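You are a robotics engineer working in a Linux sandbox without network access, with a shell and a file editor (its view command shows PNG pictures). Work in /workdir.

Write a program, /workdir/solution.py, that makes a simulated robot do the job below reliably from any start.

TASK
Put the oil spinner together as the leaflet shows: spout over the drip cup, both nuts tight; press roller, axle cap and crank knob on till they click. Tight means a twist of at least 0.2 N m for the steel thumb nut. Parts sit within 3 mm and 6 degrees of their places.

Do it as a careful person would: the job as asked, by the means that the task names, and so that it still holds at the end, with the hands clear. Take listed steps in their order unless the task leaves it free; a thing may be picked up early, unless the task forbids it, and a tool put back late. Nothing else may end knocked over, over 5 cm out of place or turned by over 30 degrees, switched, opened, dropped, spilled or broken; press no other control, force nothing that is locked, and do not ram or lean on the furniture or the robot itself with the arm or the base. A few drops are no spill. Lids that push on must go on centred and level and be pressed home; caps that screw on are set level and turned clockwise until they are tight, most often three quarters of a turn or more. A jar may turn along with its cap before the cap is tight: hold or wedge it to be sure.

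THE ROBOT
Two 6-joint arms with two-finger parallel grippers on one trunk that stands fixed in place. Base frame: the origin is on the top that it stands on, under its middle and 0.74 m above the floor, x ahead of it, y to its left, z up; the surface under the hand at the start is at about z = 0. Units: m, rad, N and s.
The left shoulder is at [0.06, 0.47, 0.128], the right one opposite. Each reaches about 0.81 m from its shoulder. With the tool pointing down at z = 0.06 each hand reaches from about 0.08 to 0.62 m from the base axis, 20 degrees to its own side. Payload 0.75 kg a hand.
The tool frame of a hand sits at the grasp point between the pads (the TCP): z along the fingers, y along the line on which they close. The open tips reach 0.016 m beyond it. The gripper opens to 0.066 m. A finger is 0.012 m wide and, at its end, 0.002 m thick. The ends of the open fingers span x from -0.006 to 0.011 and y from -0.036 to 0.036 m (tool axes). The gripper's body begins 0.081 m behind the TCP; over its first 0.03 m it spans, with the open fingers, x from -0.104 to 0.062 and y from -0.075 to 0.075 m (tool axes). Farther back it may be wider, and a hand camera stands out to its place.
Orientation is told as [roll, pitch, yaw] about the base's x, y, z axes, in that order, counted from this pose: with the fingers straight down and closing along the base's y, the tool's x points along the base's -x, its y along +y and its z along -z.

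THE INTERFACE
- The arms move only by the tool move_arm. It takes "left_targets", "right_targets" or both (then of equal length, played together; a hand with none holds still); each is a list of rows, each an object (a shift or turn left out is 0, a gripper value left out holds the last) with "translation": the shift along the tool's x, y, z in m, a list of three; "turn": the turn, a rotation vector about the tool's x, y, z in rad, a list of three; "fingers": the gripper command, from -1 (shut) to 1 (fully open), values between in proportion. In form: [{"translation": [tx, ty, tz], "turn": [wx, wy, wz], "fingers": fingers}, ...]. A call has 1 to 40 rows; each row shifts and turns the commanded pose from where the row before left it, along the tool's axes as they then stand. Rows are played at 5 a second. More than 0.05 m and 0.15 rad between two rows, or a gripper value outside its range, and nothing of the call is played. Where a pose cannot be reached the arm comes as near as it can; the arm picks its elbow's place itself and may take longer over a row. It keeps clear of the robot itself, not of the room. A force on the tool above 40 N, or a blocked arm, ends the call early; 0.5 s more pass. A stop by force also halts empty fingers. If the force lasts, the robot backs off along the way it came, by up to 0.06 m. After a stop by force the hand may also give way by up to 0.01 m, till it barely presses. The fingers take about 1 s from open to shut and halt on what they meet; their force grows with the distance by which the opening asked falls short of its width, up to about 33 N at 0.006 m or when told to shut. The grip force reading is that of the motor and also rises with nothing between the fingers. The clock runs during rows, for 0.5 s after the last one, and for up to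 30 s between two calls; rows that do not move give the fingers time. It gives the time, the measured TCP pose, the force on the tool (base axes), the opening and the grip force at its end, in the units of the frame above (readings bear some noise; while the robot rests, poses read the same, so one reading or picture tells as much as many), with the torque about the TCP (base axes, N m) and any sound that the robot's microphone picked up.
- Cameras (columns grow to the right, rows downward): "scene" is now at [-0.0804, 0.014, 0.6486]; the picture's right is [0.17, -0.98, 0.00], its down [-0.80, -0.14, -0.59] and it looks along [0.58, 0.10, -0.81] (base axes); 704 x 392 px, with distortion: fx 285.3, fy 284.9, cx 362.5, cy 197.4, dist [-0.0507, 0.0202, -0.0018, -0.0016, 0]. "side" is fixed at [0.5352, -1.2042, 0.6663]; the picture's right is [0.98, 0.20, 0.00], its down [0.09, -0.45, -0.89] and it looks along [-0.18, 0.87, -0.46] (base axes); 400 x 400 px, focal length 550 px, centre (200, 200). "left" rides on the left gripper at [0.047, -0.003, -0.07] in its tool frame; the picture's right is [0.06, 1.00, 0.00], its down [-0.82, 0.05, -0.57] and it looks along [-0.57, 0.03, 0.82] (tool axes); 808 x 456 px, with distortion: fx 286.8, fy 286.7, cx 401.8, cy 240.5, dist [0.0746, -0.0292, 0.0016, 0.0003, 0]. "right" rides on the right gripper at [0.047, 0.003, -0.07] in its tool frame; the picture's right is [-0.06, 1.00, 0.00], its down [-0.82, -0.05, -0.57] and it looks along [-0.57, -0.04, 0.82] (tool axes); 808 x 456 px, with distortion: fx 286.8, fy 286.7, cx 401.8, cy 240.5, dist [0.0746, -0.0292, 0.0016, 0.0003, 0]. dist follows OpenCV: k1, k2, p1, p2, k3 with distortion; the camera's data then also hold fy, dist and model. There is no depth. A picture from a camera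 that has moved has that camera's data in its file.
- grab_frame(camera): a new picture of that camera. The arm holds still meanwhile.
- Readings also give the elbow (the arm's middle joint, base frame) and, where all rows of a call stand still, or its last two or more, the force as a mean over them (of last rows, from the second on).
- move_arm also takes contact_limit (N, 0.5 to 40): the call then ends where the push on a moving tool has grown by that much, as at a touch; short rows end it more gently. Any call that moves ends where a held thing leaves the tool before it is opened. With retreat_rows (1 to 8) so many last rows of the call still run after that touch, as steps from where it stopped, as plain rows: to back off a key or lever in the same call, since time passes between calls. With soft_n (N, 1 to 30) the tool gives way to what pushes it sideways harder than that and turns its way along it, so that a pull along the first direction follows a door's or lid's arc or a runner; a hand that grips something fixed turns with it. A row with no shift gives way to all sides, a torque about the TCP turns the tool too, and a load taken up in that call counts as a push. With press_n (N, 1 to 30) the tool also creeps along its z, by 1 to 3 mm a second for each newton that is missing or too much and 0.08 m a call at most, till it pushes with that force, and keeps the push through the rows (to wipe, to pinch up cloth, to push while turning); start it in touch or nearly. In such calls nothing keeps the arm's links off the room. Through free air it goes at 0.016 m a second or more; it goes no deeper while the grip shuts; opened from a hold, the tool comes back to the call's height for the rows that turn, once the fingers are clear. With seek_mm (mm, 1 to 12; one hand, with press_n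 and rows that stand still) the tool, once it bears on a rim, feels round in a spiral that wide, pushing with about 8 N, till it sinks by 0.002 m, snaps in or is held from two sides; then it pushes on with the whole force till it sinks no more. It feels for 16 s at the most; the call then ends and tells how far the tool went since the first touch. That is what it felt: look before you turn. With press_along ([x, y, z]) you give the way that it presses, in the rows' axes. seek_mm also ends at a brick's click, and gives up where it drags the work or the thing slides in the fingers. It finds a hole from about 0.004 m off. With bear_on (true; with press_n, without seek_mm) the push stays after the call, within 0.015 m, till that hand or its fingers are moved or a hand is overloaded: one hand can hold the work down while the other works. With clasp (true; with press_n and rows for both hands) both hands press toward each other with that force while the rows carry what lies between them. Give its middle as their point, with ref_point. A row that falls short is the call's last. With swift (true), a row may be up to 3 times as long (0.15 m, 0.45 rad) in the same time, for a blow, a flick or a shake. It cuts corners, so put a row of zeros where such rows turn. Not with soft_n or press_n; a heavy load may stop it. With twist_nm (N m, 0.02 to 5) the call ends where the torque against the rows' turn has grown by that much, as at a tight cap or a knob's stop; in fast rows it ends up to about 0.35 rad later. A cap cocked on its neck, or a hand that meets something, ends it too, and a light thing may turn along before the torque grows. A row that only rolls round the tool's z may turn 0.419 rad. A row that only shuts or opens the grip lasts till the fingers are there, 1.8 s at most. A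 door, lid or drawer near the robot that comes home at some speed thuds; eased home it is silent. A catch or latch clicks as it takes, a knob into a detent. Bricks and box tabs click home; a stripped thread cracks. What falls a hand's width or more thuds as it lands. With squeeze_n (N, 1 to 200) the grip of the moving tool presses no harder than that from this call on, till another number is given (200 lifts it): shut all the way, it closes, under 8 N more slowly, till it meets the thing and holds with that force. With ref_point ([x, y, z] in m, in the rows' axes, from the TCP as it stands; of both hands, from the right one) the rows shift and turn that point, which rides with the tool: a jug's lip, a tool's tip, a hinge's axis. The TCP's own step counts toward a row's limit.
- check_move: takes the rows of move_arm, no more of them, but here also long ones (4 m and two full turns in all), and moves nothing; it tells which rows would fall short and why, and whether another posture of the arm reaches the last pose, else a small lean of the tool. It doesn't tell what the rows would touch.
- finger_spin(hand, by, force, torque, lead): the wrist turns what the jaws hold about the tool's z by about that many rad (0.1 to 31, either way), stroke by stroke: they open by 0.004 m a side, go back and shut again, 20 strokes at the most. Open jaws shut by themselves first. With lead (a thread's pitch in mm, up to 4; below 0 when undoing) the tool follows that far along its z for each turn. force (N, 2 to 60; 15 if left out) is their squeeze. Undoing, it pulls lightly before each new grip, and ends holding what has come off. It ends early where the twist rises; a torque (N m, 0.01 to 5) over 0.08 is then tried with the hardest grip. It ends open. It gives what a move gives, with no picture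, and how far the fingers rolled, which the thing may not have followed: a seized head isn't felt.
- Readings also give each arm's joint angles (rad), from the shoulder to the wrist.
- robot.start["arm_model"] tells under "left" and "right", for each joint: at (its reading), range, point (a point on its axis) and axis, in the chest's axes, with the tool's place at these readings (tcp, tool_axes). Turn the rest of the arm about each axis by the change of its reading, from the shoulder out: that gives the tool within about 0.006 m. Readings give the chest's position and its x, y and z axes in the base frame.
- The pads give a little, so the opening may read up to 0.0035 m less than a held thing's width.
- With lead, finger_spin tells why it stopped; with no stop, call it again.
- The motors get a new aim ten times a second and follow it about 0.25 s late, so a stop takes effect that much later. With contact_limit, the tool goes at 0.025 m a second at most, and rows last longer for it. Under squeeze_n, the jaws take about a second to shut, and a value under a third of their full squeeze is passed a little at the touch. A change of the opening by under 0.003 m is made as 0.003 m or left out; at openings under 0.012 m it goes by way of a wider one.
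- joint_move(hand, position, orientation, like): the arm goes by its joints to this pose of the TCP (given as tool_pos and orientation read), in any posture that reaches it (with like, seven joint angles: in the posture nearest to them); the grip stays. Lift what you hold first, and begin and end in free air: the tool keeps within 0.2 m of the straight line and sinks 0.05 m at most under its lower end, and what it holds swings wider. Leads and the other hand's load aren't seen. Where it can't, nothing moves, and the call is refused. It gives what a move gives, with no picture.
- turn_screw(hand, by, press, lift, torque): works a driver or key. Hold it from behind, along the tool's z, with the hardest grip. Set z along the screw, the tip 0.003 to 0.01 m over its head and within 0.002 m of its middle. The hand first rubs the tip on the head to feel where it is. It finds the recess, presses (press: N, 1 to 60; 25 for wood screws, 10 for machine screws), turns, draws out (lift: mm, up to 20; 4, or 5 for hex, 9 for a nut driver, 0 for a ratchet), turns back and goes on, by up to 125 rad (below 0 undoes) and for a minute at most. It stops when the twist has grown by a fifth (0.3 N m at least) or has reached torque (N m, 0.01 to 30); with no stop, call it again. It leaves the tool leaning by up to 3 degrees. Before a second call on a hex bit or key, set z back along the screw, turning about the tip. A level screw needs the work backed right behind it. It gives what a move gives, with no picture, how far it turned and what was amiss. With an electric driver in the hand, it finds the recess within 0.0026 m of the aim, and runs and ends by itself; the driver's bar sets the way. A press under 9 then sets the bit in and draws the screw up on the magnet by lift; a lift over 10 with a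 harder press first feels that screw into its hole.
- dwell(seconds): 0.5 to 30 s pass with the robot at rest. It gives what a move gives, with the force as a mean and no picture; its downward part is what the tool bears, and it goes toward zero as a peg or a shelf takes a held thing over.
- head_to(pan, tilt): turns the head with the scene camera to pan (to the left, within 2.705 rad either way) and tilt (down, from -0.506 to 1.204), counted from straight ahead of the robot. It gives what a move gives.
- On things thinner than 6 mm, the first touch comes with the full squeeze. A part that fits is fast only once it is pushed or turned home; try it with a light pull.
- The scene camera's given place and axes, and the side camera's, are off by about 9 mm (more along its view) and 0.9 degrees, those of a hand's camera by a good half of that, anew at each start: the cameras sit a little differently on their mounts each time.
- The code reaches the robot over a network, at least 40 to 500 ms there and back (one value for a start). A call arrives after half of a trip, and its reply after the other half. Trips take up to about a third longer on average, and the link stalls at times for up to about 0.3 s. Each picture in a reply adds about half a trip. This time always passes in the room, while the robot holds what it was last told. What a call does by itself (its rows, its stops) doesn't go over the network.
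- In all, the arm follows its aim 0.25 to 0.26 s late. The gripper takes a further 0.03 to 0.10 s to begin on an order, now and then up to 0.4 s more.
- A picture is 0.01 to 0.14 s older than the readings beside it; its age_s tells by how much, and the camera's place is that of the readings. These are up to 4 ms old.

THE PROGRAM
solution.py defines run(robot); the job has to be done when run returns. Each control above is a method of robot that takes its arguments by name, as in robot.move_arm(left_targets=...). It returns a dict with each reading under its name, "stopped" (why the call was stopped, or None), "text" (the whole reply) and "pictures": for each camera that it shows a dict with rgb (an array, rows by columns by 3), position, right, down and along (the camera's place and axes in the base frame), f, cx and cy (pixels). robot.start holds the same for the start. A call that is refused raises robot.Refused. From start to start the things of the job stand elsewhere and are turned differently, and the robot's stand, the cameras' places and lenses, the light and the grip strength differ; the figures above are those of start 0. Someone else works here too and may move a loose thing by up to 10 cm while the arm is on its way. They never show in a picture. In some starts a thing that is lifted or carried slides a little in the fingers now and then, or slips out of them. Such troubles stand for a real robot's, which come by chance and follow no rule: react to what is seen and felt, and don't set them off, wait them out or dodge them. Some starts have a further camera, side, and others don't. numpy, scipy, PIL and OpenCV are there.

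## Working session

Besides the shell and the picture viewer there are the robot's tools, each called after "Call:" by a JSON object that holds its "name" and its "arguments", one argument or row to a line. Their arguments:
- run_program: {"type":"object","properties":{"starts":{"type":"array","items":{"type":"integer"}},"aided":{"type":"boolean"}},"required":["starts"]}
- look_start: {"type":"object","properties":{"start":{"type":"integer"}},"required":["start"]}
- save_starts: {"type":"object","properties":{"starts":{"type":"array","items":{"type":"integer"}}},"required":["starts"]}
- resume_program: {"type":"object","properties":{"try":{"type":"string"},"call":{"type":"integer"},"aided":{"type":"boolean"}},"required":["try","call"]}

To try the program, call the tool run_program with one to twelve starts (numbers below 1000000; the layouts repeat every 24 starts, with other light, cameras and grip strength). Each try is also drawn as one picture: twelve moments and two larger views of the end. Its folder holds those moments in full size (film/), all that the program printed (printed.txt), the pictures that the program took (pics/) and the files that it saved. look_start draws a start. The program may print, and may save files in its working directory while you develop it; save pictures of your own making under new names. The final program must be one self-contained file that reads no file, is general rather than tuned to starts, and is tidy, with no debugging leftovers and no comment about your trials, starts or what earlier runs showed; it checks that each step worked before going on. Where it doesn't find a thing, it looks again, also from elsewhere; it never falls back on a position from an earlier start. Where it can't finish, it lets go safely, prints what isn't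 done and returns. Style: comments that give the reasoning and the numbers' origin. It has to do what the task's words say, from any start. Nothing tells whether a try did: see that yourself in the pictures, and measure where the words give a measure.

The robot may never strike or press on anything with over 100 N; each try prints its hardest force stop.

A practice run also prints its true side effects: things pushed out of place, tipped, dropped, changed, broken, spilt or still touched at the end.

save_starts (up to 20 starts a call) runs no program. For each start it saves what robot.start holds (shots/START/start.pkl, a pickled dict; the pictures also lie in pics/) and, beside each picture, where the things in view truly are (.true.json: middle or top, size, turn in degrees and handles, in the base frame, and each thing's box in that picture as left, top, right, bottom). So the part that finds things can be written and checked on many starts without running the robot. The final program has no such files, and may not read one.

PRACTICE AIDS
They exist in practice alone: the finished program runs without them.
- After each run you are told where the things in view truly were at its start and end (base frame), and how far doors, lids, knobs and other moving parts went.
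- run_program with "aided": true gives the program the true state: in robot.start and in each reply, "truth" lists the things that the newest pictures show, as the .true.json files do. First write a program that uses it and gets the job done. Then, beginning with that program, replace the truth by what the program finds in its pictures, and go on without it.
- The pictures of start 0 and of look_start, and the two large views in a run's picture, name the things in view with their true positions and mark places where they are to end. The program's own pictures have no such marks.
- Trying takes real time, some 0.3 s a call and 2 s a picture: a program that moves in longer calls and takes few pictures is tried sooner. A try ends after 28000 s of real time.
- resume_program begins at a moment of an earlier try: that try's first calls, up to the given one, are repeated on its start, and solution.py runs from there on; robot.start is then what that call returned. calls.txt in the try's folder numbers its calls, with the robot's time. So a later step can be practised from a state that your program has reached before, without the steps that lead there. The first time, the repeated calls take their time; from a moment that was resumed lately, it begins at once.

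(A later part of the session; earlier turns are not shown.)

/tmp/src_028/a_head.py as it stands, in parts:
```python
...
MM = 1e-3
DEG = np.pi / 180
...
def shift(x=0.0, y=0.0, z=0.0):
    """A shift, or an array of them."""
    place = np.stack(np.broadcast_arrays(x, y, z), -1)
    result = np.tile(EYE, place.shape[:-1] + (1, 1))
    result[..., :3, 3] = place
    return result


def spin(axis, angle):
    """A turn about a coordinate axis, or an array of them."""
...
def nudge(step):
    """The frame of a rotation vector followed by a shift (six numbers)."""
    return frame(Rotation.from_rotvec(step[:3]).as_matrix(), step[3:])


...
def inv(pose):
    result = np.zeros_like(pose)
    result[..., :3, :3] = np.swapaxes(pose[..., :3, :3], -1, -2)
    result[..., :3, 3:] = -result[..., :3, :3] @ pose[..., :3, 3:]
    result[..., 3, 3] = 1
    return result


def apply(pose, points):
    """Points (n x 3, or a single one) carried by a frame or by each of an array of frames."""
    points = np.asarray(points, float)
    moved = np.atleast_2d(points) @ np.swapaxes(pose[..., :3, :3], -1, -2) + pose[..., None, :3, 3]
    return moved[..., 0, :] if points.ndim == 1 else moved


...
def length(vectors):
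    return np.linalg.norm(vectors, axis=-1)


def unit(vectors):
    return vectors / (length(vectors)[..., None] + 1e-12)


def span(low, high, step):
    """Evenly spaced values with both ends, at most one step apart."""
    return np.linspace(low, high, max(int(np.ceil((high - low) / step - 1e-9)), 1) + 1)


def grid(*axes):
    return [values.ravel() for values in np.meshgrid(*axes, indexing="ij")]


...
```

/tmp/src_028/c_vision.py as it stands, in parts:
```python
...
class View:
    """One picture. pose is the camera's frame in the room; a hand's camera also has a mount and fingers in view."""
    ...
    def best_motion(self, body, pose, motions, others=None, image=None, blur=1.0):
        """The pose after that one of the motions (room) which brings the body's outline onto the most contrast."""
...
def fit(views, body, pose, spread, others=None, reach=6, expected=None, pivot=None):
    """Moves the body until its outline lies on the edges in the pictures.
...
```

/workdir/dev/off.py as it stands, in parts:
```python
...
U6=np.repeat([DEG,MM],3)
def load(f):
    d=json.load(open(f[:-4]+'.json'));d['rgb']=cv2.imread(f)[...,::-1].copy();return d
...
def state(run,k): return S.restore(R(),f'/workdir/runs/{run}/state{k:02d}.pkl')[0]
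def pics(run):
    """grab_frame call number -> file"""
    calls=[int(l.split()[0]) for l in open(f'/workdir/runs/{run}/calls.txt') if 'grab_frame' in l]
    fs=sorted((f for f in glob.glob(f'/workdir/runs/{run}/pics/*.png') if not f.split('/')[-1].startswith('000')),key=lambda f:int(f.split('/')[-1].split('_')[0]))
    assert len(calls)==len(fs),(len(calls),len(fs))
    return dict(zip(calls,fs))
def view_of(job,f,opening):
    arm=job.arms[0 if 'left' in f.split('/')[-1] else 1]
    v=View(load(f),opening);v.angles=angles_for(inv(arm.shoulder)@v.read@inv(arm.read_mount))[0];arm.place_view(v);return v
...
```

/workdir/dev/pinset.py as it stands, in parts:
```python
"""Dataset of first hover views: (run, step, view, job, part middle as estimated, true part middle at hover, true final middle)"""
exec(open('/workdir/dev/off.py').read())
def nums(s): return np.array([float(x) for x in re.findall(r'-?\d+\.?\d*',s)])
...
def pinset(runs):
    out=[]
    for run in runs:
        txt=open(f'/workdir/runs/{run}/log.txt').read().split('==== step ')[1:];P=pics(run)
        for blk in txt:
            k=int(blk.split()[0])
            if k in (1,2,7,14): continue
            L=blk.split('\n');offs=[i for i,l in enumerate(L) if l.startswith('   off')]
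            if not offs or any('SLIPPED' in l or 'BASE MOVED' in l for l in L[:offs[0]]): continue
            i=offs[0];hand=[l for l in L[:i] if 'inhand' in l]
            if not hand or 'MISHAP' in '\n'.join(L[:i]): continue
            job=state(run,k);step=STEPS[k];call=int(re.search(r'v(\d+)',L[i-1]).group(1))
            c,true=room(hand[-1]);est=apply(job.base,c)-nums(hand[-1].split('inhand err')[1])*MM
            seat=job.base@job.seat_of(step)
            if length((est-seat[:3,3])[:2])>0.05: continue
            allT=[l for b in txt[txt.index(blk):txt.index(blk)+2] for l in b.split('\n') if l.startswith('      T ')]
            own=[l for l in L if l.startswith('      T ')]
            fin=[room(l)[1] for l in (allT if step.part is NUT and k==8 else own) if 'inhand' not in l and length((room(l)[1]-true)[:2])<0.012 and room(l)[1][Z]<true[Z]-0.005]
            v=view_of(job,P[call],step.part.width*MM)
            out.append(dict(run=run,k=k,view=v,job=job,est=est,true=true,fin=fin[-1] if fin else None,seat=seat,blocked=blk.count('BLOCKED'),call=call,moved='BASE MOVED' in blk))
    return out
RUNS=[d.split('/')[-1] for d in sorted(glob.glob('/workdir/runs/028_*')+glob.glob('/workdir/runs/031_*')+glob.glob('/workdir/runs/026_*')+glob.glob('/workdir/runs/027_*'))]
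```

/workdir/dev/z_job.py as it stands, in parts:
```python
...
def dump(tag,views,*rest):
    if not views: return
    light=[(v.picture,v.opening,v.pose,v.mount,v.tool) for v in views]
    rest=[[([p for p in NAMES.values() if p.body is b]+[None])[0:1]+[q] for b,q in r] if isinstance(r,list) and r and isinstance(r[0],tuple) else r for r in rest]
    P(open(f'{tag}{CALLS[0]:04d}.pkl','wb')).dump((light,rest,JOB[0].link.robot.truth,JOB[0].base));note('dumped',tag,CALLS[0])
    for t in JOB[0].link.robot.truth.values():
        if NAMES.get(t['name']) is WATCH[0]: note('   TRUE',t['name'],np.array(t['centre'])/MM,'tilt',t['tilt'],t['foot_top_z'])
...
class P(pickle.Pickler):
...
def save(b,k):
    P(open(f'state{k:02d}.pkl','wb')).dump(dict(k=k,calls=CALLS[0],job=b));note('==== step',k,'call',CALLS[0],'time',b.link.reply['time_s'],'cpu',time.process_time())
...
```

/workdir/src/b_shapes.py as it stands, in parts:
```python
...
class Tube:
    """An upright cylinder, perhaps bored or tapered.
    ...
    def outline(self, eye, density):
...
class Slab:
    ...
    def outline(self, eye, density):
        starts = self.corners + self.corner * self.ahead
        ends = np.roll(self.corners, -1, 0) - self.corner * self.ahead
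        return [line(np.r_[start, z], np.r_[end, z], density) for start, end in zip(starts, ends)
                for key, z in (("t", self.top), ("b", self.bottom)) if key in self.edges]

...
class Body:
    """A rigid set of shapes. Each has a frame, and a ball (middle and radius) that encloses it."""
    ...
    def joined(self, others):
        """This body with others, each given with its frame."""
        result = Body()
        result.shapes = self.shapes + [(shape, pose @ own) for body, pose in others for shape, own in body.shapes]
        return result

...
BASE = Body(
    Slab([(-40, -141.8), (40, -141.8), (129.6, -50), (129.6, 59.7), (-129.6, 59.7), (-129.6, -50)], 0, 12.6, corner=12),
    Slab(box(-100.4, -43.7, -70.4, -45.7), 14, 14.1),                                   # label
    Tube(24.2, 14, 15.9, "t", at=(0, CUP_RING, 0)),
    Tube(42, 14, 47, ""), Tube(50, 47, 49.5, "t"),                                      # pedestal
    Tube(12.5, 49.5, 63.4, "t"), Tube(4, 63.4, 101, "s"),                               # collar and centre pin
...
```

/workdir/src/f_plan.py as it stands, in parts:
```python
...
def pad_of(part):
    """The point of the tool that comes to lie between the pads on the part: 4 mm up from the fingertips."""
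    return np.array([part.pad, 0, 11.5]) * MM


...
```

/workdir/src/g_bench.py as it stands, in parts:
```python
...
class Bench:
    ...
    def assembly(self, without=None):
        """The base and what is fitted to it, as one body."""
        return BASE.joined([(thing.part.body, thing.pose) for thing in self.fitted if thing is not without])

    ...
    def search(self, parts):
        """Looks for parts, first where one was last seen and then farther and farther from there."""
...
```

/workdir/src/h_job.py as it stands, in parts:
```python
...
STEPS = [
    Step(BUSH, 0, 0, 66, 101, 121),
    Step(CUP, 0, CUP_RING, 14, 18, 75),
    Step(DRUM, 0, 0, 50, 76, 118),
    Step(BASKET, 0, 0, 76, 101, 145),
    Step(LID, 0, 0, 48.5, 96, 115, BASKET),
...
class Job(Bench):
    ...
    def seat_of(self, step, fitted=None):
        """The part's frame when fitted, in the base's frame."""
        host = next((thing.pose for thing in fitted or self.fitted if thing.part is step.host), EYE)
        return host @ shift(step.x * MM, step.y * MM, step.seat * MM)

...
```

View /tmp/m.png

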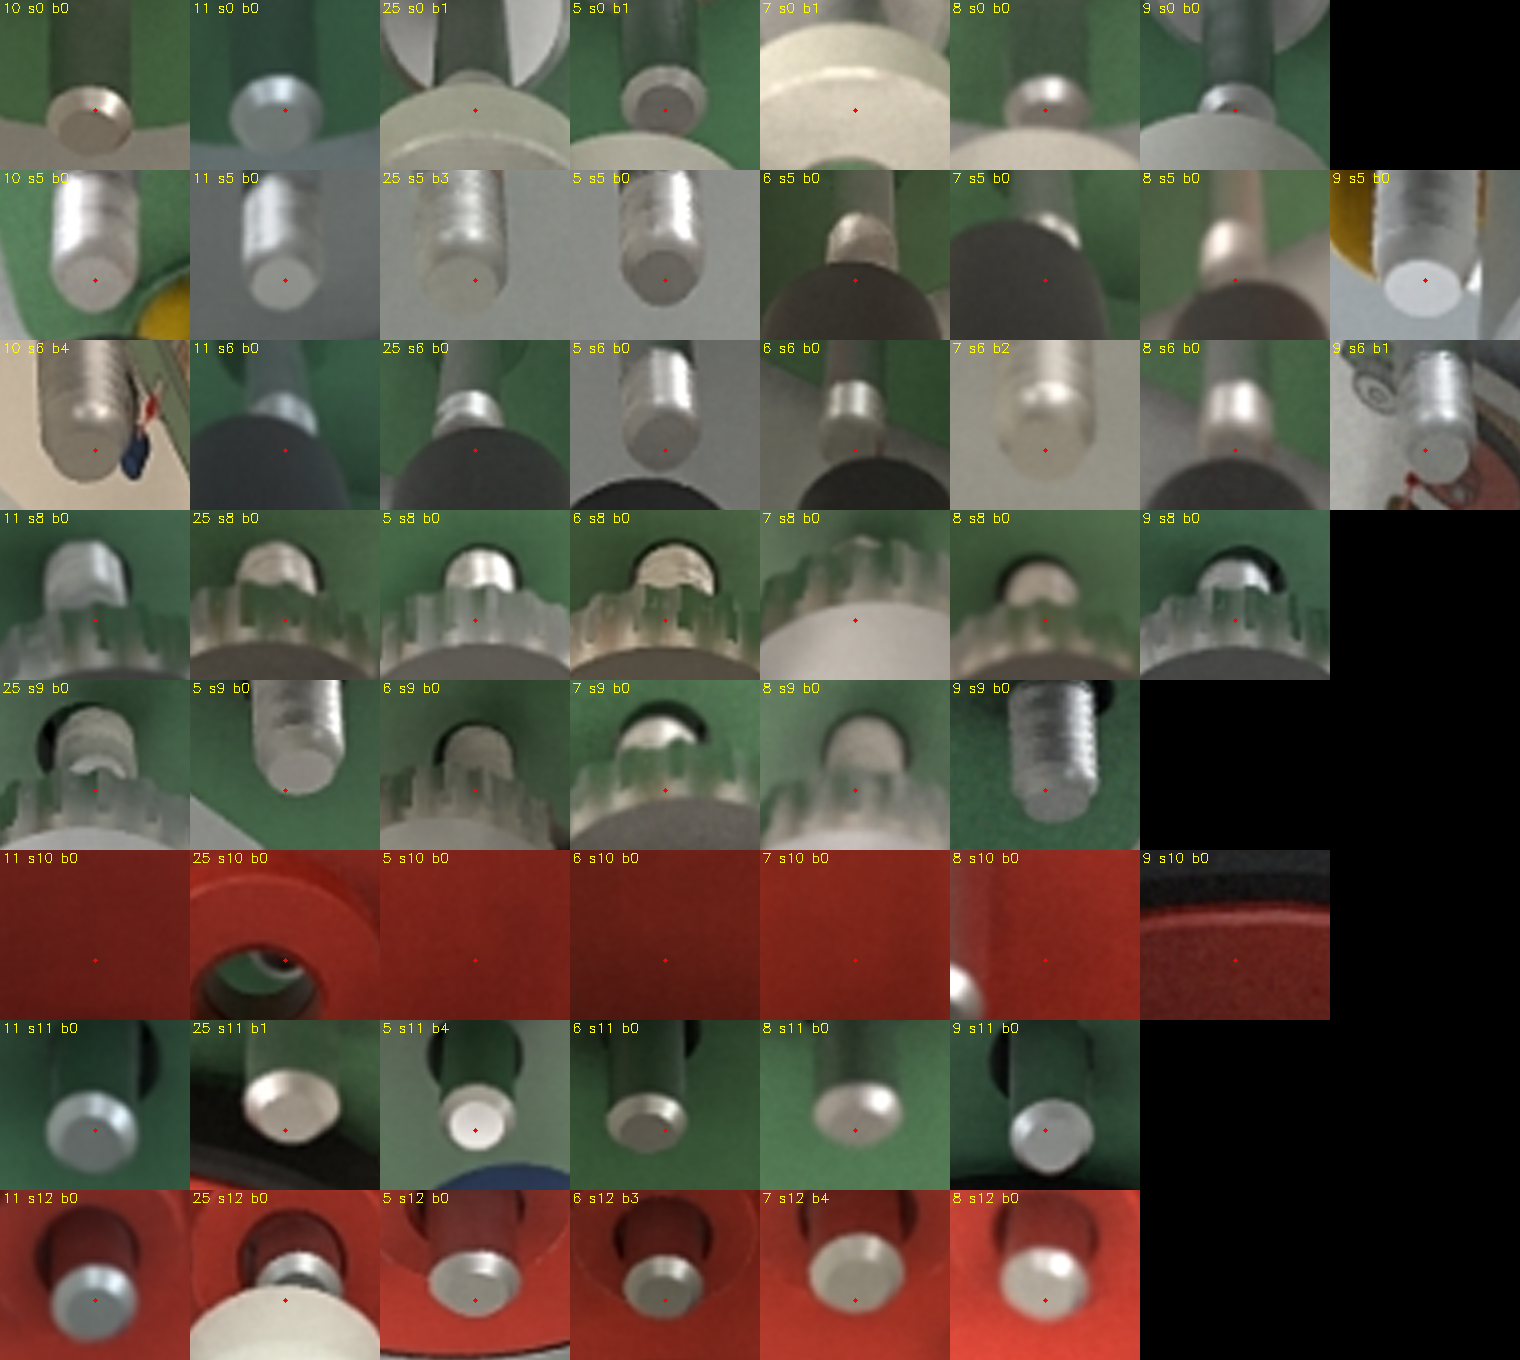

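```bash
cd /workdir; cat > /tmp/mk.py <<'E'
exec(open('/workdir/dev/pinset.py').read())
D=pinset(RUNS)
for d in D:
    v=d['view'];j=d['job'];d['view']=(v.picture,v.opening,v.pose,v.mount,v.tool)
    d['job']=(j.base,[(STEPS[i].part.name,t.pose) for i,t in enumerate(j.fitted)])
pickle.dump(D,open('/tmp/pinset.pkl','wb'));print(len(D))
E
python /tmp/mk.py; cat > /tmp/t.py <<'E'
exec(open('/workdir/dev/off.py').read())
D=pickle.load(open('/tmp/pinset.pkl','rb'))
def tip(r,top,ch=1.2,deep=1.2): return Body(Tube(r,top-9,top-deep,"ts"),Tube(r-ch,top-deep,top,"t"))
rows=[];tiles=[]
for d in D:
    k=d['k'];step=STEPS[k]
    if d['fin'] is None or k in(3,4,13): continue
    pic,op,pose,mount,tool=d['view'];v=View(pic,op);v.pose,v.mount,v.tool=pose,mount,tool
    base,fitted=d['job'];asm=BASE.joined([(STEPS[i].part.body,p) for i,(n,p) in enumerate(fitted)])
    held=shift(*d['est'])@shift(z=-step.part.height/2);screen=Body().joined([(step.part.body,held)])
    seat=d['seat'];truth=(d['fin']-d['true'])[:2];e0=(seat[:3,3]-d['est'])[:2]-truth
    a=fit([v],asm,base,(0.01,0.01,0.2,1.5,1.5,1.0),screen,reach=6,pivot=shift(*seat[:3,3]))
    s1=a.pose@inv(base)@seat;e1=(s1[:3,3]-d['est'])[:2]-truth
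    T=tip(3.95,step.depth/MM)
    x,y=grid(*[span(-3.5,3.5,0.35)*MM]*2)
    res=[]
    for s in (seat,s1):
        b=v.best_motion(T,s,shift(x,y),screen,blur=0.7)
        f=fit([v],T,b,(0.01,0.01,0.01,2,2,0.3),screen,reach=3,expected=s);res.append(f)
    e2,e3=[(f.pose[:3,3]-d['est'])[:2]-truth for f in res]
    whole=len(v.outline(T,seat)[0])
    ax=unit(-tool[:2,X]);ay=np.array([-ax[1],ax[0]]);Rm=np.array([ax,ay])
    rows.append((k,d['blocked'],res[1].count/max(whole,1),res[1].support,*(np.concatenate([Rm@e for e in (e0,e1,e2,e3)])/MM),(s1-seat)[Z,3]/MM,a.support,a.count))
    if rows[-1][2]>0.6: print(d['run'],np.array(rows[-1]).round(1))
R=np.array(rows);np.save('/tmp/R.npy',R)
for name,m in (('seen',R[:,2]>0.6),('hidden',R[:,2]<=0.6)):
    print(name,m.sum(),'rms',np.sqrt((R[m,4:12]**2).mean(0)),'mean',R[m,4:12].mean(0),'mad',1.48*np.median(abs(R[m,4:12]),0))
E
python /tmp/t.py
```

```text
134
026_start0 [  5.    1.    1.    0.5  -1.1  -0.2  -1.   -0.2  -3.   -0.7  -3.   -0.7   0.1   0.5 452. ]
026_start0 [  6.    6.    0.6   0.7   0.3  -0.3  -0.4   0.3  -0.7   0.4  -0.5   0.4  -0.4   0.6 316. ]
026_start10 [  0.    0.    1.    0.6  -2.3   1.2  -1.4   0.8  -0.1   0.7  -0.6   0.8   0.6   0.9 334. ]
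026_start9 [  0.    0.    0.8   0.7   0.3  -0.5   0.8  -0.2   1.7  -0.1   1.3  -0.2   0.9   0.8 478. ]
026_start9 [  5.    0.    1.    0.4   2.3  -1.    0.4  -0.2   2.6  -0.8   2.4  -0.8   0.1   0.5 249. ]
026_start9 [  6.    3.    1.    0.5  -0.4  -0.7  -0.9  -1.    0.9   0.8   0.6   0.8   0.3   0.6 288. ]
027_start0 [  0.    0.    1.    0.8   0.    0.2  -0.1   1.2   0.6   1.2   0.4   1.2   0.2   0.8 313. ]
027_start0 [  5.    0.    1.    0.4  -0.5  -0.1  -0.1   0.2  -0.4  -0.1  -2.3  -0.3   0.    0.6 455. ]
027_start0 [  6.    0.    0.8   0.4  -0.1  -0.9  -0.7  -0.2  -1.1   0.2  -2.2   0.2  -1.1   0.5 316. ]
027_start0 [  9.    0.    1.    0.5   0.2  -0.5  -0.7  -1.1  -4.   -1.3  -4.3  -1.1   0.1   0.6 297. ]
027_start0 [ 11.    2.    1.    0.8   0.4   0.1   0.7   1.2   2.    0.9   1.7   0.9   0.3   0.7 275. ]
027_start10 [  0.    1.    1.    0.8   0.6   1.9   1.3   0.9   2.2   0.9   2.    1.    0.4   0.8 347. ]
027_start5 [  0.    0.    1.    0.7  -0.4  -0.4  -0.6  -0.7  -0.7  -0.8  -0.6  -0.8  -0.1   0.7 446. ]
027_start5 [  5.    0.    1.    0.6   0.    0.3   0.2  -0.1  -0.1  -0.1   0.2  -0.1  -0.4   0.6 234. ]
027_start5 [  6.    0.    1.    0.4   0.5  -0.4   0.1  -1.5   0.1  -1.    0.9  -1.1  -1.4   0.5 294. ]
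027_start9 [  5.    1.    1.    0.4   2.2  -0.4   1.2  -0.6   3.3  -0.2   3.1  -0.1   0.    0.5 275. ]
027_start9 [  6.    0.    1.    0.6  -1.   -1.4  -1.4  -0.6   0.2  -0.3   0.1  -0.3   0.1   0.6 293. ]
028_start1 [ 5.   0.   1.   0.4  0.1  0.3 -0.6 -0.7 -1.8 -0.8 -5.7 -0.9 -0.2  1.  32. ]
028_start2 [  0.   10.    1.    0.7   0.2  -0.3   0.3   0.5   0.9   0.5   0.7   0.5   0.2   0.8 419. ]
028_start2 [  6.    0.    1.    0.6   0.5   0.2   0.2   0.5  -0.1   0.8  -0.4   0.8   0.5   0.5 484. ]
028_start2 [  8.    0.    0.7   0.7   2.1   1.8   3.1   2.1  -0.    1.4   0.1   1.4  -0.2   0.6 216. ]
028_start2 [  9.    0.    0.8   0.6  -0.8  -0.7  -0.4  -1.   -4.7   0.   -4.5   0.   -0.5   0.5 359. ]
028_start2 [ 11.    0.    1.    0.8  -1.6  -0.1  -1.4   0.8  -1.4   0.   -0.6  -0.1  -0.8   0.7 301. ]
028_start2 [ 12.    0.    1.    0.6   1.   -1.    0.8  -0.2   1.    0.2   1.5   0.2  -0.6   0.5 470. ]
028_start3 [ 5.   0.   1.   0.5 -0.5 -0.7 -0.8  0.2 -3.  -1.6 -6.4  0.6 -0.   0.8 43. ]
028_start3 [  9.    0.    0.7   0.5  -0.    1.2  -0.7   0.3  -4.1   1.1  -4.1   1.   -0.2   0.6 356. ]
028_start3 [ 11.    0.    1.    0.8   1.4   0.    0.5   0.9   1.4  -0.    1.1  -0.    0.2   0.6 294. ]
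028_start3 [ 12.    0.    1.    0.4   0.5  -1.4   0.2  -0.7   1.   -0.5  -0.8   0.1  -0.6   0.7 544. ]
028_start4 [  0.    0.    1.    0.8   0.2  -0.6   0.1  -0.4   0.6  -0.4   0.4  -0.4   0.4   0.8 439. ]
028_start4 [  5.    0.    1.    0.6  -0.9   0.9  -2.2   1.4  -0.3   1.2   0.2   1.2  -0.5   0.4 311. ]
028_start4 [  8.    0.    0.8   0.5  -0.8   0.4  -0.5   1.5  -3.8   1.2  -3.7   1.2  -0.4   0.8 175. ]
028_start4 [ 12.    0.    1.    0.6   0.6   0.1  -0.8   0.1  -0.4  -0.6  -0.1  -0.6  -0.6   0.5 517. ]
031_start10 [  0.    0.    1.    0.9   1.1   1.5   2.1   0.7   3.3   0.6   2.7   0.7   0.8   0.8 350. ]
031_start10 [  5.    0.    1.    0.7  -0.9   0.4  -2.    0.2  -0.2   0.5  -0.9   0.4   0.7   0.6 393. ]
031_start10 [ 6.   4.   1.   0.6  1.2  1.4  1.2  0.4  2.2  0.4  2.2  0.4 -0.   0.8 18. ]
031_start11 [  0.    0.    1.    0.6   0.1   0.4   0.3  -0.4   1.4  -0.4   1.   -0.4   0.6   0.8 321. ]
031_start11 [  5.    0.    1.    0.5  -0.2   1.3  -0.8   1.4   0.4   1.2   1.    1.2  -0.7   0.5 299. ]
031_start11 [  8.    0.    1.    0.5  -0.3  -0.9  -0.3  -1.3  -4.1  -2.4  -4.2  -2.4   0.3   0.6 194. ]
031_start11 [ 11.    0.    1.    0.7   0.5  -0.8   1.3  -0.7   1.6  -1.3   1.5  -1.2   0.2   0.6 278. ]
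031_start11 [ 12.    0.    1.    0.5   0.8  -0.1   2.   -0.    2.2  -0.3   2.5  -0.3  -0.4   0.6 375. ]
031_start25 [ 5.   3.   1.   0.3  1.3  0.8  1.2 -0.2 -1.5 -0.  -2.8 -0.   0.   0.9 18. ]
031_start25 [  8.    0.    0.7   0.6  -0.7  -1.7  -1.   -1.8  -0.3  -1.9  -4.3  -3.1   0.2   0.7 158. ]
031_start25 [  9.    0.    0.8   0.4   1.2  -0.9   1.   -2.   -2.4  -0.7  -3.   -1.8  -0.4   0.6 302. ]
031_start25 [ 11.    1.    1.    0.5   0.2   0.8  -1.5   0.1  -1.    1.1  -0.5   1.1  -0.5   0.7 276. ]
031_start5 [  0.    1.    1.    0.7  -0.1   0.3  -0.6   0.2  -0.2   0.2  -0.3   0.2   0.2   0.6 457. ]
031_start5 [  5.    0.    1.    0.5   0.5   0.    0.2  -0.2   0.4  -0.3   1.   -0.4  -0.8   0.4 238. ]
031_start5 [  6.    0.    1.    0.2   1.3  -1.    0.8  -1.5   1.6  -1.5  -2.1  -1.2  -1.9   0.4 286. ]
031_start5 [  8.    0.    0.8   0.4  -2.4  -0.2  -2.8   0.9  -6.1  -0.1  -6.2  -0.2   0.3   0.6 346. ]
031_start5 [  9.    0.    1.    0.6   1.3  -1.4   0.1  -0.1  -0.6  -0.    0.4   0.   -0.8   0.7 308. ]
031_start5 [ 11.    4.    1.    0.7  -0.2   1.7  -1.1   1.7  -0.9   1.8  -1.    1.8   0.2   0.5 402. ]
031_start5 [ 12.    0.    1.    0.7   2.7   0.5   2.2   0.3   2.    0.5   2.3   0.5  -0.3   0.5 414. ]
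031_start6 [  5.    0.    0.8   0.6   1.4  -0.9   0.7   0.   -1.3  -0.3  -1.2  -0.3  -0.5   0.6 434. ]
031_start6 [  6.    0.    1.    0.2  -0.1   0.7  -0.9   0.1  -3.8   0.5  -4.    0.4   0.7   0.5 468. ]
031_start6 [  8.    0.    0.8   0.7  -1.3   0.5  -1.1   1.2  -4.6   1.2  -4.7   1.2   0.2   0.7 205. ]
031_start6 [  9.    0.    0.8   0.5  -1.1  -2.1  -0.2  -2.4  -4.1  -2.2  -3.9  -1.7  -0.2   0.6 371. ]
031_start6 [ 11.    0.    1.    0.8   0.8   0.4   1.1  -0.8   1.   -1.5   1.7  -1.5  -0.6   0.6 317. ]
031_start6 [ 12.    3.    1.    0.7   2.2  -0.4   2.6  -0.7   1.7  -0.6   2.7  -0.7  -1.1   0.6 491. ]
031_start7 [ 6.   2.   1.   0.4  0.  -1.  -0.1 -0.9 -0.6 -0.9 -0.6 -0.9  0.   0.7 10. ]
031_start7 [ 12.    4.    1.    0.6   2.3  -1.4   1.8  -1.2   0.8  -1.2   1.9  -1.2  -1.2   0.7 311. ]
031_start8 [  0.    0.    0.8   0.6  -0.2  -0.9  -0.1  -0.8   0.9  -0.8   0.5  -0.8   0.4   0.9 418. ]
031_start8 [  5.    0.    1.    0.5  -0.3  -0.8  -0.1  -0.6  -2.7  -1.1  -2.9  -1.1   0.7   0.5 451. ]
031_start8 [  6.    0.    1.    0.3   0.7   0.4   0.6   0.1  -1.8   0.5  -1.7   0.4  -0.6   0.4 421. ]
031_start8 [  9.    0.    0.7   0.5  -4.6  -0.4  -4.    0.1  -7.6   0.8  -7.4   0.8  -0.2   0.6 364. ]
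031_start8 [ 11.    0.    1.    0.7   1.1   1.    0.2   1.    0.7   1.2   1.    1.2  -0.3   0.6 241. ]
031_start8 [ 12.    0.    1.    0.5   0.6  -1.3  -0.2  -1.3   0.1  -1.5   0.1  -1.5  -0.    0.5 425. ]
031_start9 [  5.    0.    1.    0.5   0.6   0.1  -0.9   0.1   1.2  -0.2   0.3  -0.2   0.7   0.6 250. ]
031_start9 [  6.    1.    1.    0.4   0.3  -0.4  -0.2  -0.5   1.5   1.2   1.7   1.2  -0.2   0.5 289. ]
031_start9 [  9.    0.    1.    0.6  -0.7  -1.    0.2   0.9   2.   -0.1   2.1  -0.1   0.    0.6 364. ]
031_start9 [ 11.    0.    1.    0.7  -0.5  -2.    1.6  -1.8   1.   -1.2   1.   -1.2   0.    0.6 407. ]
seen 69 rms [1.18 0.92 1.21 0.94 2.29 0.95 2.6  0.98] mean [ 0.17 -0.15 -0.02 -0.09 -0.42 -0.1  -0.69 -0.08] mad [0.9  1.03 1.17 1.02 1.9  1.1  2.21 1.12]
hidden 31 rms [1.08 0.99 1.06 1.03 1.54 1.04 1.42 1.05] mean [ 0.01  0.01  0.12  0.11 -0.26  0.09 -0.11  0.14] mad [0.86 0.73 0.83 0.54 1.74 0.73 1.28 0.69]
```

```bash
cd /workdir; cat > /tmp/t.py <<'E'
exec(open('/workdir/dev/off.py').read())
for run,k in (('031_start5',11),('031_start7',11),('031_start7',12),('031_start6',12),('028_start2',0),('028_start4',10),('026_start0',6)):
    L=open(f'/workdir/runs/{run}/log.txt').read().split('==== step ')[k+1].split('\n');P=pics(run);job=state(run,k);step=STEPS[k]
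    print(run,k);seat=job.base@job.seat_of(step);prev=None
    for i,l in enumerate(L):
        if l.startswith('   off'):
            v=view_of(job,P[int(re.search(r'v(\d+)',L[i-1]).group(1))],step.part.width*MM)
            held=shift(*apply(v.tool,pad_of(step.part)))@shift(z=-step.part.floor*MM-4*MM)
            a=fit([v],job.assembly(),job.base,(0.01,0.01,0.01,3,3,3),Body().joined([(step.part.body,held)]),reach=6,pivot=shift(*seat[:3,3]))
            print('  ',(a.pose-job.base)[:3,3]/MM,round(a.support,2),'dq',(v.angles-prev)/DEG if prev is not None else v.angles/DEG,l[7:]);prev=v.angles
        if l.startswith(('in','down')): print('                ',l[:80])
E
python /tmp/t.py 2>&1 | cut -c1-150 | head -90
```

```text
031_start5 11
   [ 0.82 -0.77  0.29] 0.44 dq [-59.73 -51.55  42.95 -12.19 109.66 134.45] [ 0.41 -0.03  0.05  2.16  3.43 33.72]
   [ 0.76 -0.74  0.22] 0.47 dq [ 0.01 -0.1   2.57  0.18 -2.09  0.36] [ 0.06  0.    0.11  1.86  3.29 21.45]
                 in -1.09 [ 0.87  0.17  0.13 -0.59  0.73 11.91] [9.8, -17.1, 8.2]
   [ 1.01 -0.65  0.37] 0.46 dq [ 0.15 -0.44  0.61 -0.04 -0.23  0.39] [ 0.18 -0.11 -0.08  1.07  1.79 21.95]
                 in -2.08 [ 1.08  0.39  0.33  0.59 -0.91 10.92] [9.0, -13.4, 5.9]
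   [ 0.65 -0.63  0.59] 0.45 dq [-0.42  0.04  0.34  0.05 -0.32 -0.47] [ 0.02  0.02  0.01  4.16  1.92 19.86]
                 in -1.25 [ 0.83  0.53  0.16 -0.02 -0.07 11.75] [4.3, -5.6, 4.1]
   [ 0.96 -0.62  0.62] 0.47 dq [ 0.16 -0.18  0.48 -0.14  0.02  0.02] [-0.27 -0.15  0.14  3.58  0.16 19.22]
                 in 0.27 [ 1.17 -0.08  0.23  2.76 -0.21 13.27] [9.5, -17.3, 11.9]
   [ 1.16 -0.41  0.95] 0.44 dq [ 0.27 -0.22  0.19  0.31 -0.09  0.3 ] [-0.13  0.11  0.16  0.45 -0.43 19.82]
                 in -4.70 [ 0.39 -0.1  -0.04 -0.71 -0.73  8.3 ] [9.6, -17.7, 5.7]
                 in2 -10.69 [ 0.2   0.01  0.1  -0.77  0.35  2.31] [1.6, -1.9, 4.7]
                 down [ 0.11  0.32  0.08 -0.24  0.13  2.24] [7.0, -12.2, 1.0]
031_start7 11
   [-0.38 -1.24 -0.49] 0.58 dq [ 67.67 -50.95  42.7    1.72  85.75 -19.19] [-3.61  2.14 -0.91 -4.99 -3.64 35.07]
   [-0.58 -0.68 -0.51] 0.57 dq [-1.38 -2.01  6.35  3.2  -6.57 -2.11] [-0.62  0.06 -0.6  -1.78 -4.39 22.04]
                 in -4.17 [-0.44 -0.4  -0.51 -0.34 -0.52  8.83] [7.0, 18.0, 6.1]
                 in2 -4.20 [-0.07 -0.66 -0.64  0.53 -0.67  8.8 ] [2.2, 5.9, 17.8]
   [-0.4  -0.34 -0.53] 0.61 dq [ 0.18  0.41 -0.39  0.31 -0.02 -0.04] [-0.33  0.09 -0.37 -0.42 -1.38 20.71]
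                 in -1.28 [ 0.03 -0.5  -0.38 -0.43 -1.13 11.72] [7.2, 16.5, 8.1]
   [-0.45 -0.15 -0.61] 0.6 dq [-0.04  0.41  0.02  0.17 -0.24 -0.32] [-0.26  0.23 -0.12  0.81 -1.07 17.11]
                 in -1.90 [-0.11 -0.69 -0.4   0.45  0.2  11.1 ] [6.0, 14.6, 6.1]
   [-0.62 -0.44 -0.37] 0.6 dq [-0.28  0.   -0.    0.31  0.02 -0.22] [-0.    0.24 -0.17  1.02 -2.52 17.24]
                 in 0.74 [ 0.51 -1.    0.14  2.52 -0.35 13.74] [9.7, 16.7, 7.5]
   [-0.76 -0.45 -0.69] 0.6 dq [ 0.33 -0.8   0.39 -0.05 -0.02  0.23] [ 0.05 -0.16 -0.06 -1.37  0.17 22.39]
                 in -8.15 [ 0.06 -0.12  0.11 -0.95  1.07  4.85] [8.5, 18.9, 4.9]
                 down [ 0.06 -0.    0.11  0.01 -0.81  1.85] [1.3, 3.8, 10.1]
031_start7 12
   [-0.46 -0.31 -1.25] 0.67 dq [ 73.31 -52.06  45.95 -10.01  68.07  17.44] [-0.06 -0.55 -0.7   2.48 -2.51 27.  ]
   [-0.33 -0.43 -1.1 ] 0.75 dq [-0.02  0.07  2.25  0.04 -2.11  0.08] [-0.24 -0.45 -0.52  2.35 -1.65 14.32]
                 in -1.99 [ 0.61 -0.33 -0.19 -0.9  -0.8   6.01] [2.2, 12.3, 3.4]
   [-0.46 -0.25 -0.76] 0.75 dq [-0.06  0.28 -0.24  0.41  0.01 -0.28] [-0.24 -0.16 -0.31  1.91 -0.47 12.94]
                 in -1.98 [ 0.61 -0.21 -0.24 -0.85 -0.79  6.02] [5.3, 17.9, 6.1]
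   [-0.46 -0.52 -0.77] 0.76 dq [ 0.   -0.1   0.42  0.17 -0.15 -0.31] [-0.42 -0.08 -0.    1.08 -1.12 11.29]
                 in -0.77 [ 0.55 -0.23 -0.13  0.24 -0.02  7.23] [3.8, 16.2, 6.3]
   [-0.64 -0.19 -0.96] 0.75 dq [ 0.35 -0.05 -0.79 -0.06  0.71  0.2 ] [-0.26 -0.09  0.08 -2.02 -0.13 16.09]
                 in -1.73 [ 0.35 -0.4  -0.16 -1.51  0.3   6.27] [5.4, 17.7, 7.7]
   [-0.74 -0.24 -1.09] 0.68 dq [-0.07 -1.17  1.92  0.04 -1.01  0.21] [ 0.04 -0.05 -0.06 -2.73 -3.88 16.41]
                 in -7.15 [ 0.08 -0.29 -0.17 -2.14 -1.57  0.85] [6.9, 20.6, 4.8]
031_start6 12
   [ 0.44  0.31 -1.09] 0.58 dq [ 51.22 -54.67  47.69   6.74  74.82  -8.53] [ 0.47  0.1   0.17  0.91 -0.74 24.27]
   [ 0.44  0.17 -0.53] 0.6 dq [ 0.21 -0.16  2.24 -0.34 -2.05  0.03] [ 0.17  0.19  0.16  1.27 -0.18 13.81]
                 in -0.72 [ 0.01 -0.53 -0.05  0.03  0.53  7.28] [9.8, 11.1, 8.0]
   [ 0.36  0.2  -0.9 ] 0.6 dq [-0.02 -0.2  -0.24 -0.21  0.23  0.39] [ 0.07  0.03 -0.22  0.79 -1.02 16.93]
                 in -1.14 [-0.06 -0.91  0.2  -0.75 -0.5   6.86] [6.2, 8.5, 4.5]
   [ 0.45  0.34 -0.96] 0.57 dq [-0.06  0.19  0.42  0.12 -0.14 -0.3 ] [ 0.15  0.47 -0.    0.18 -1.15 12.59]
                 in -0.44 [-0.07 -1.03  0.08  0.16 -0.83  7.56] [8.4, 11.4, 9.4]
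   [ 0.58  0.32 -0.87] 0.57 dq [ 0.12 -1.01  1.52 -0.09 -1.16  0.05] [-0.02 -0.15 -0.02 -1.58 -0.13 13.76]
                 in -6.39 [-0.25 -0.34  0.12 -1.71  0.15  1.61] [12.7, 16.4, 7.1]
028_start2 0
   [-0.63  0.64  0.46] 0.83 dq [ 62.15 -36.42  34.38 -11.62  74.7   34.65] [-0.16 -0.87  0.04  0.22  2.78 47.02]
   [-0.78  0.7   0.37] 0.82 dq [ 0.23 -0.8   3.83 -0.46 -3.73  0.83] [-2.55 -2.46  0.25  0.81 -0.5  37.26]
                 in -3.15 [ 0.59  1.06  0.34 -3.19  1.87 31.85] [4.8, 12.4, 15.1]
   [-0.56  0.52  0.44] 0.8 dq [ 0.54 -2.12  4.85 -2.83 -5.3   2.21] [ 0.04 -0.06  0.12 -1.17  2.14 36.78]
                 in -4.76 [ 0.26  0.24  0.28 -2.72  1.01 30.24] [1.5, 7.6, 16.0]
   [-0.82  0.57  0.4 ] 0.82 dq [ 0.25 -0.01 -0.15 -0.33  0.22  0.51] [ 0.2  -0.02 -0.13 -1.53  0.73 37.87]
                 in -4.65 [ 0.3   0.78  0.17 -2.97  1.3  30.35] [4.2, 12.4, 16.2]
   [-1.    0.51  0.81] 0.86 dq [-0.12 -0.22 -0.11  0.42  0.31 -0.68] [ 1.86  2.21  0.41 -0.43  1.28 40.08]
                 in -5.21 [ 0.22  0.51  0.05 -2.71  2.46 29.79] [6.6, 14.4, 15.4]
   [-0.79  0.39  0.51] 0.83 dq [-0.39  2.86 -5.38  1.58  4.77 -1.27] [ 0.28  0.09 -0.03 -1.47  1.78 37.51]
                 in -0.51 [ 0.33  1.13 -0.03 -2.54  2.71 34.49] [9.4, 20.0, 4.0]
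   [-0.9   0.51  0.64] 0.85 dq [ 0.12 -0.05 -0.63  0.39  0.88 -0.16] [-0.1  -0.05  0.03 -1.13 -0.7  40.75]
                 in 2.28 [ 0.33  1.13 -0.31 -1.63  2.02 37.28] [10.7, 22.1, 5.4]
   [-0.7   0.77  0.55] 0.84 dq [-0.   -0.14  0.42 -0.11 -0.32  0.2 ] [-0.04  0.01 -0.08 -0.81 -0.47 39.95]
                 in -4.71 [ 0.51  0.94 -0.13 -2.53  2.53 30.29] [4.7, 6.6, 8.4]
   [-0.96  0.61  0.6 ] 0.87 dq [-0.06 -0.26  0.43 -0.02 -0.17 -0.08] [ 0.17  2.2  -0.05 -1.32  2.24 38.72]
                 in 2.46 [ 0.67  1.46  0.03 -2.79  2.33 37.46] [5.8, 8.8, 13.2]
   [-0.5   0.44  0.4 ] 0.84 dq [ 0.29  1.79 -3.86  0.04  4.06 -0.85] [-0.05  0.15  0.12 -0.1  -0.29 39.91]
                 in 4.55 [ 0.58  1.38  0.14 -1.8   0.28 39.55] [3.9, 7.9, 17.7]
   [-0.58  0.48  0.17] 0.74 dq [-0.06 -0.28  0.56 -0.18 -0.29  0.27] [ 0.06  0.17 -0.13  0.97  0.69 39.74]
                 in 4.43 [ 0.39  1.33 -0.1  -0.31 -0.22 39.43] [4.0, 12.7, 20.7]
   [-0.24 -0.95 -0.13] 0.74 dq [-114.31   -9.71   12.33   10.66   11.18  -11.11] [ 0.14 -0.05 -0.07 -3.72 -2.26 54.66]
   [-0.22 -0.83  0.04] 0.69 dq [ 0.58  0.03  3.25 -0.21 -3.24  0.69] [ 0.09  0.06  0.01  0.34  0.35 37.4 ]
                 in -8.61 [-0.28 -0.18 -0.19  0.3   0.04 26.39] [2.1, -2.9, 5.9]
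                 down [-0.28 -0.29  0.09  0.26 -0.02  0.58] [2.3, -1.9, 5.7]
028_start4 10
   [ 0.18 -1.32 -0.21] 0.41 dq [ 67.76 -55.43  45.17  -7.74  86.78  22.65] [ 0.37  0.2  -0.65  0.05 -0.08 50.16]
   [-0.09 -1.47 -0.16] 0.4 dq [-0.16 -0.61  4.03  0.31 -3.27 -0.28] [ 0.12  0.11 -0.17  0.57 -0.14 34.11]
                 in -5.06 [ 0.12  0.29 -0.45  1.26 -0.45 25.94] [6.2, 16.5, 6.1]
   [ 0.1  -1.25 -0.29] 0.36 dq [-0.05  0.32 -0.55 -0.05  0.53 -0.03] [ 0.05 -0.19 -0.25  0.81  0.52 34.11]
                 in -2.65 [ 0.29  0.31 -0.01  1.07 -0.05 28.35] [6.6, 15.9, 8.0]
   [-0.5  -0.98 -1.21] 0.31 dq [ 0.15 -0.11  0.2   0.19 -0.17  0.03] [-0.09 -0.03 -0.09  0.02 -1.43 34.04]
                 in -3.56 [ 0.56  0.58 -0.21  0.91 -0.81 27.44] [4.3, 14.5, 6.0]
   [-0.13 -0.89 -0.5 ] 0.37 dq [ 0.02  0.27 -0.54 -0.22  0.28 -0.  ] [ 0.11 -0.12 -0.12 -0.59 -0.39 34.71]
                 in -2.26 [ 0.37  0.38 -0.07  0.73 -0.62 28.74] [6.1, 15.6, 10.3]
   [-0.02 -1.62  0.01] 0.42 dq [-0.13 -0.06  0.39  0.15 -0.14 -0.29] [-0.05 -0.3   0.06  0.41 -0.16 32.95]
                 in -2.33 [ 0.34  0.51  0.24  0.76 -0.12 28.67] [4.2, 14.3, 7.4]
   [-0.14 -1.74 -0.01] 0.49 dq [-0.06 -0.71  1.05  0.16 -0.43  0.09] [-0.17 -0.14 -0.02  2.71 -1.32 33.29]
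                 in -4.15 [ 0.49  0.43 -0.    2.19 -0.85 26.85] [8.2, 17.0, 6.1]
```

```bash
cd /workdir; cat > /tmp/t.py <<'E'
exec(open('/workdir/dev/pinset.py').read())
D=pickle.load(open('/tmp/pinset.pkl','rb'))
def tip(r,top,ch=1.2,deep=1.2): return Body(Tube(r,top-9,top-deep,"ts"),Tube(r-ch,top-deep,top,"t"))
rows=[]
for d in D:
    k=d['k'];step=STEPS[k]
    if k in(3,4,13,8,9): continue
    L=open(f"/workdir/runs/{d['run']}/log.txt").read().split('==== step ')[k+1].split('\n')
    end=next((i for i,l in enumerate(L) if l.startswith('down') or (k==12 and l.startswith('press'))),None)
    if end is None or any(w in l for l in L[:end] for w in('MISHAP','SLIPPED','BASE MOVED')): continue
    off=nums(next(l for l in L if l.startswith('   off')));ent=[l for l in L[:end] if l.startswith('in')][-1];ent=nums(ent[ent.index('['):])[:6]
    dn=nums(L[end][L[end].index('['):])[:6]
    pic,op,pose,mount,tool=d['view'];v=View(pic,op);v.pose,v.mount,v.tool=pose,mount,tool
    seat=d['seat'];mid=apply(nudge(off*U6),(0,0,step.part.height/2))[:2];e=(d['est']-seat[:3,3])[:2]
    if length(mid)<0.8*MM or abs(length(mid)-length(e))>0.4*MM: continue
    h=np.arctan2(e[1],e[0])-np.arctan2(mid[1],mid[0]);Rh=spin(Z,h)[:2,:2]
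    base,fitted=d['job'];asm=BASE.joined([(STEPS[i].part.body,p) for i,(n,p) in enumerate(fitted)])
    held=shift(*d['est'])@shift(z=-step.part.height/2);screen=Body().joined([(step.part.body,held)])
    a=fit([v],asm,base,(0.01,0.01,0.2,1.5,1.5,1.0),screen,reach=6,pivot=shift(*seat[:3,3]));s1=a.pose@inv(base)@seat
    T=tip(3.95,step.depth/MM);x,y=grid(*[span(-3.5,3.5,0.35)*MM]*2)
    f=fit([v],T,v.best_motion(T,s1,shift(x,y),screen,blur=0.7),(0.01,0.01,0.01,2,2,0.3),screen,reach=3,expected=s1)
    ax=unit(-tool[:2,X]);Rm=np.array([ax,[-ax[1],ax[0]]]);tilt=np.arctan2(-tool[Z,X],-tool[Z,Z])/DEG
    rows.append((k,d['blocked'],tilt,f.count/max(len(v.outline(T,seat)[0]),1),*(Rm@Rh@ent[3:5]),*(Rm@Rh@dn[3:5]),*(Rm@(s1-seat)[:2,3]/MM),(s1-seat)[Z,3]/MM,*(Rm@(f.pose-seat)[:2,3]/MM),int(d['run'][:3]),int(d['run'][9:])))
R=np.array(sorted(rows));np.save('/tmp/R.npy',R)
np.set_printoptions(precision=1)
print('k blk tilt vis | in xy | down xy | asm xyz | pin xy')
print(R[(R[:,0]>=11)|(R[:,1]>0)])
for ks in ((0,),(5,6),(10,),(11,),(12,)):
    m=np.isin(R[:,0],ks);n=m&(R[:,3]>0.6)
    print(ks,m.sum(),'in',R[m,4:6].mean(0),R[m,4:6].std(0),'in-asm',(R[m,4:6]-R[m,8:10]).mean(0),(R[m,4:6]-R[m,8:10]).std(0),'in-pin',(R[n,4:6]-R[n,11:13]).mean(0),(R[n,4:6]-R[n,11:13]).std(0))
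E
python /tmp/t.py 2>/dev/null
```

```text
k blk tilt vis | in xy | down xy | asm xyz | pin xy
[[ 0.   1.  14.2  1.  -0.7  0.4 -0.   0.4 -0.5 -0.1  0.2 -0.2 -0.1 31.   5. ]
 [ 5.   1.  55.   1.  -0.3 -0.4 -1.  -0.9 -1.  -0.3  0.   0.9  0.2 27.   9. ]
 [ 6.   2.  -0.6  0.6  1.4  0.   0.4 -0.   0.4 -0.1  0.  -0.3  0.6 28.   3. ]
 [11.   0.  29.3  1.  -0.6  0.4 -1.1 -0.4 -0.9  0.9  0.2 -0.2 -0.1 28.   3. ]
 [11.   0.  30.   1.  -0.7 -0.7  1.  -0.4  0.2  0.9 -0.8  1.   0.  28.   2. ]
 [11.   0.  36.9  1.  -0.7 -0.1 -0.   0.6 -0.8 -0.  -0.3 -0.1  0.2 31.   8. ]
 [11.   2.  28.6  1.   1.   0.5 -0.2  0.1  0.3  1.1  0.3  1.3  0.8 27.   0. ]
 [12.   0.   8.2  1.  -0.1  0.6  0.2  0.5 -0.3  0.8 -0.6 -1.3  1.6 28.   3. ]
 [12.   0.  21.4  1.  -0.  -0.2  0.1 -0.5 -0.8  0.1 -0.  -0.6 -0.2 31.   8. ]
 [12.   0.  22.6  1.   0.4  1.4  0.2  1.2 -0.1  0.7 -0.6  0.5  1.1 28.   2. ]]
(0,) 6 in [ 0.1 -0. ] [0.5 0.5] in-asm [0.1 0.1] [0.4 0.3] in-pin [-0.2  0.1] [0.5 0.3]
(5, 6) 15 in [ 0.1 -0. ] [0.6 0.5] in-asm [0.5 0. ] [0.5 0.5] in-pin [ 0.8 -0.2] [2.1 0.6]
(10,) 3 in [-0.6  0.5] [0.7 0.5] in-asm [-0.4 -0.1] [0.5 0.2] in-pin [nan nan] [nan nan]
(11,) 4 in [-0.2 -0. ] [0.7 0.5] in-asm [ 0.1 -0.7] [0.6 0.6] in-pin [-0.7 -0.2] [0.6 0.4]
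(12,) 3 in [0.1 0.6] [0.2 0.6] in-asm [0.5 0.1] [0.3 0.4] in-pin [ 0.5 -0.2] [0.5 0.5]
```

```bash
cd /workdir; cat > /tmp/t2.py <<'E'
exec(open('/workdir/dev/pinset.py').read())
D=pickle.load(open('/tmp/pinset.pkl','rb'))
out=[]
for d in D:
    k=d['k'];step=STEPS[k]
    L=open(f"/workdir/runs/{d['run']}/log.txt").read().split('==== step ')[k+1].split('\n')
    off=nums(next(l for l in L if l.startswith('   off')))
    seat=d['seat'];mid=apply(nudge(off*U6),(0,0,step.part.height/2));e=(d['est']-seat[:3,3])
    out.append((k,length(mid[:2])/MM,length(e[:2])/MM,mid[2]/MM,e[2]/MM,d['view'][0].get('age_s',0)))
o=np.array(out);print(o[::6]);print(np.std(o[:,1]-o[:,2]),np.mean(o[:,3]-o[:,4]),np.std(o[:,3]-o[:,4]))
E
python /tmp/t2.py
```

```text
[[  3.     3.76   3.3  118.43 118.46   0.08]
 [  5.     4.95   1.12 102.72 101.55   0.03]
 [  9.     3.57   2.88  28.17  28.59   0.07]
 [  5.     4.56   4.29  99.14  99.58   0.05]
 [  6.     1.27   1.57  98.84  98.69   0.05]
 [  3.     0.46   1.08 117.96 117.78   0.05]
 [ 10.     2.66   2.18  60.75  60.32   0.05]
 [  4.     2.85   2.23  75.83  75.68   0.03]
 [ 11.     2.92   3.15  40.54  40.34   0.03]
 [  5.     2.91   2.77  98.89  98.96   0.13]
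 [ 12.    11.03  11.6   36.21  36.42   0.11]
 [  0.     1.91   1.77  59.86  58.95   0.05]
 [ 10.     1.3    1.81  61.64  61.11   0.02]
 [  5.     2.71   1.5  102.11 101.15   0.04]
 [ 12.     0.31   0.62  32.26  32.15   0.04]
 [  8.     2.94   3.08  30.15  30.46   0.05]
 [  3.     0.99   0.12 114.82 115.44   0.07]
 [ 10.     2.11   2.68  57.91  58.29   0.09]
 [  5.     3.82   2.95  94.43  94.58   0.03]
 [  0.     0.85   0.69  52.84  53.18   0.04]
 [  9.     1.05   0.16  27.49  27.38   0.02]
 [  3.     3.2    2.93 118.79 118.27   0.03]
 [ 10.     2.46   2.57  61.83  61.92   0.05]]
0.772559411092235 0.010257022917027835 0.3847960777670886
```

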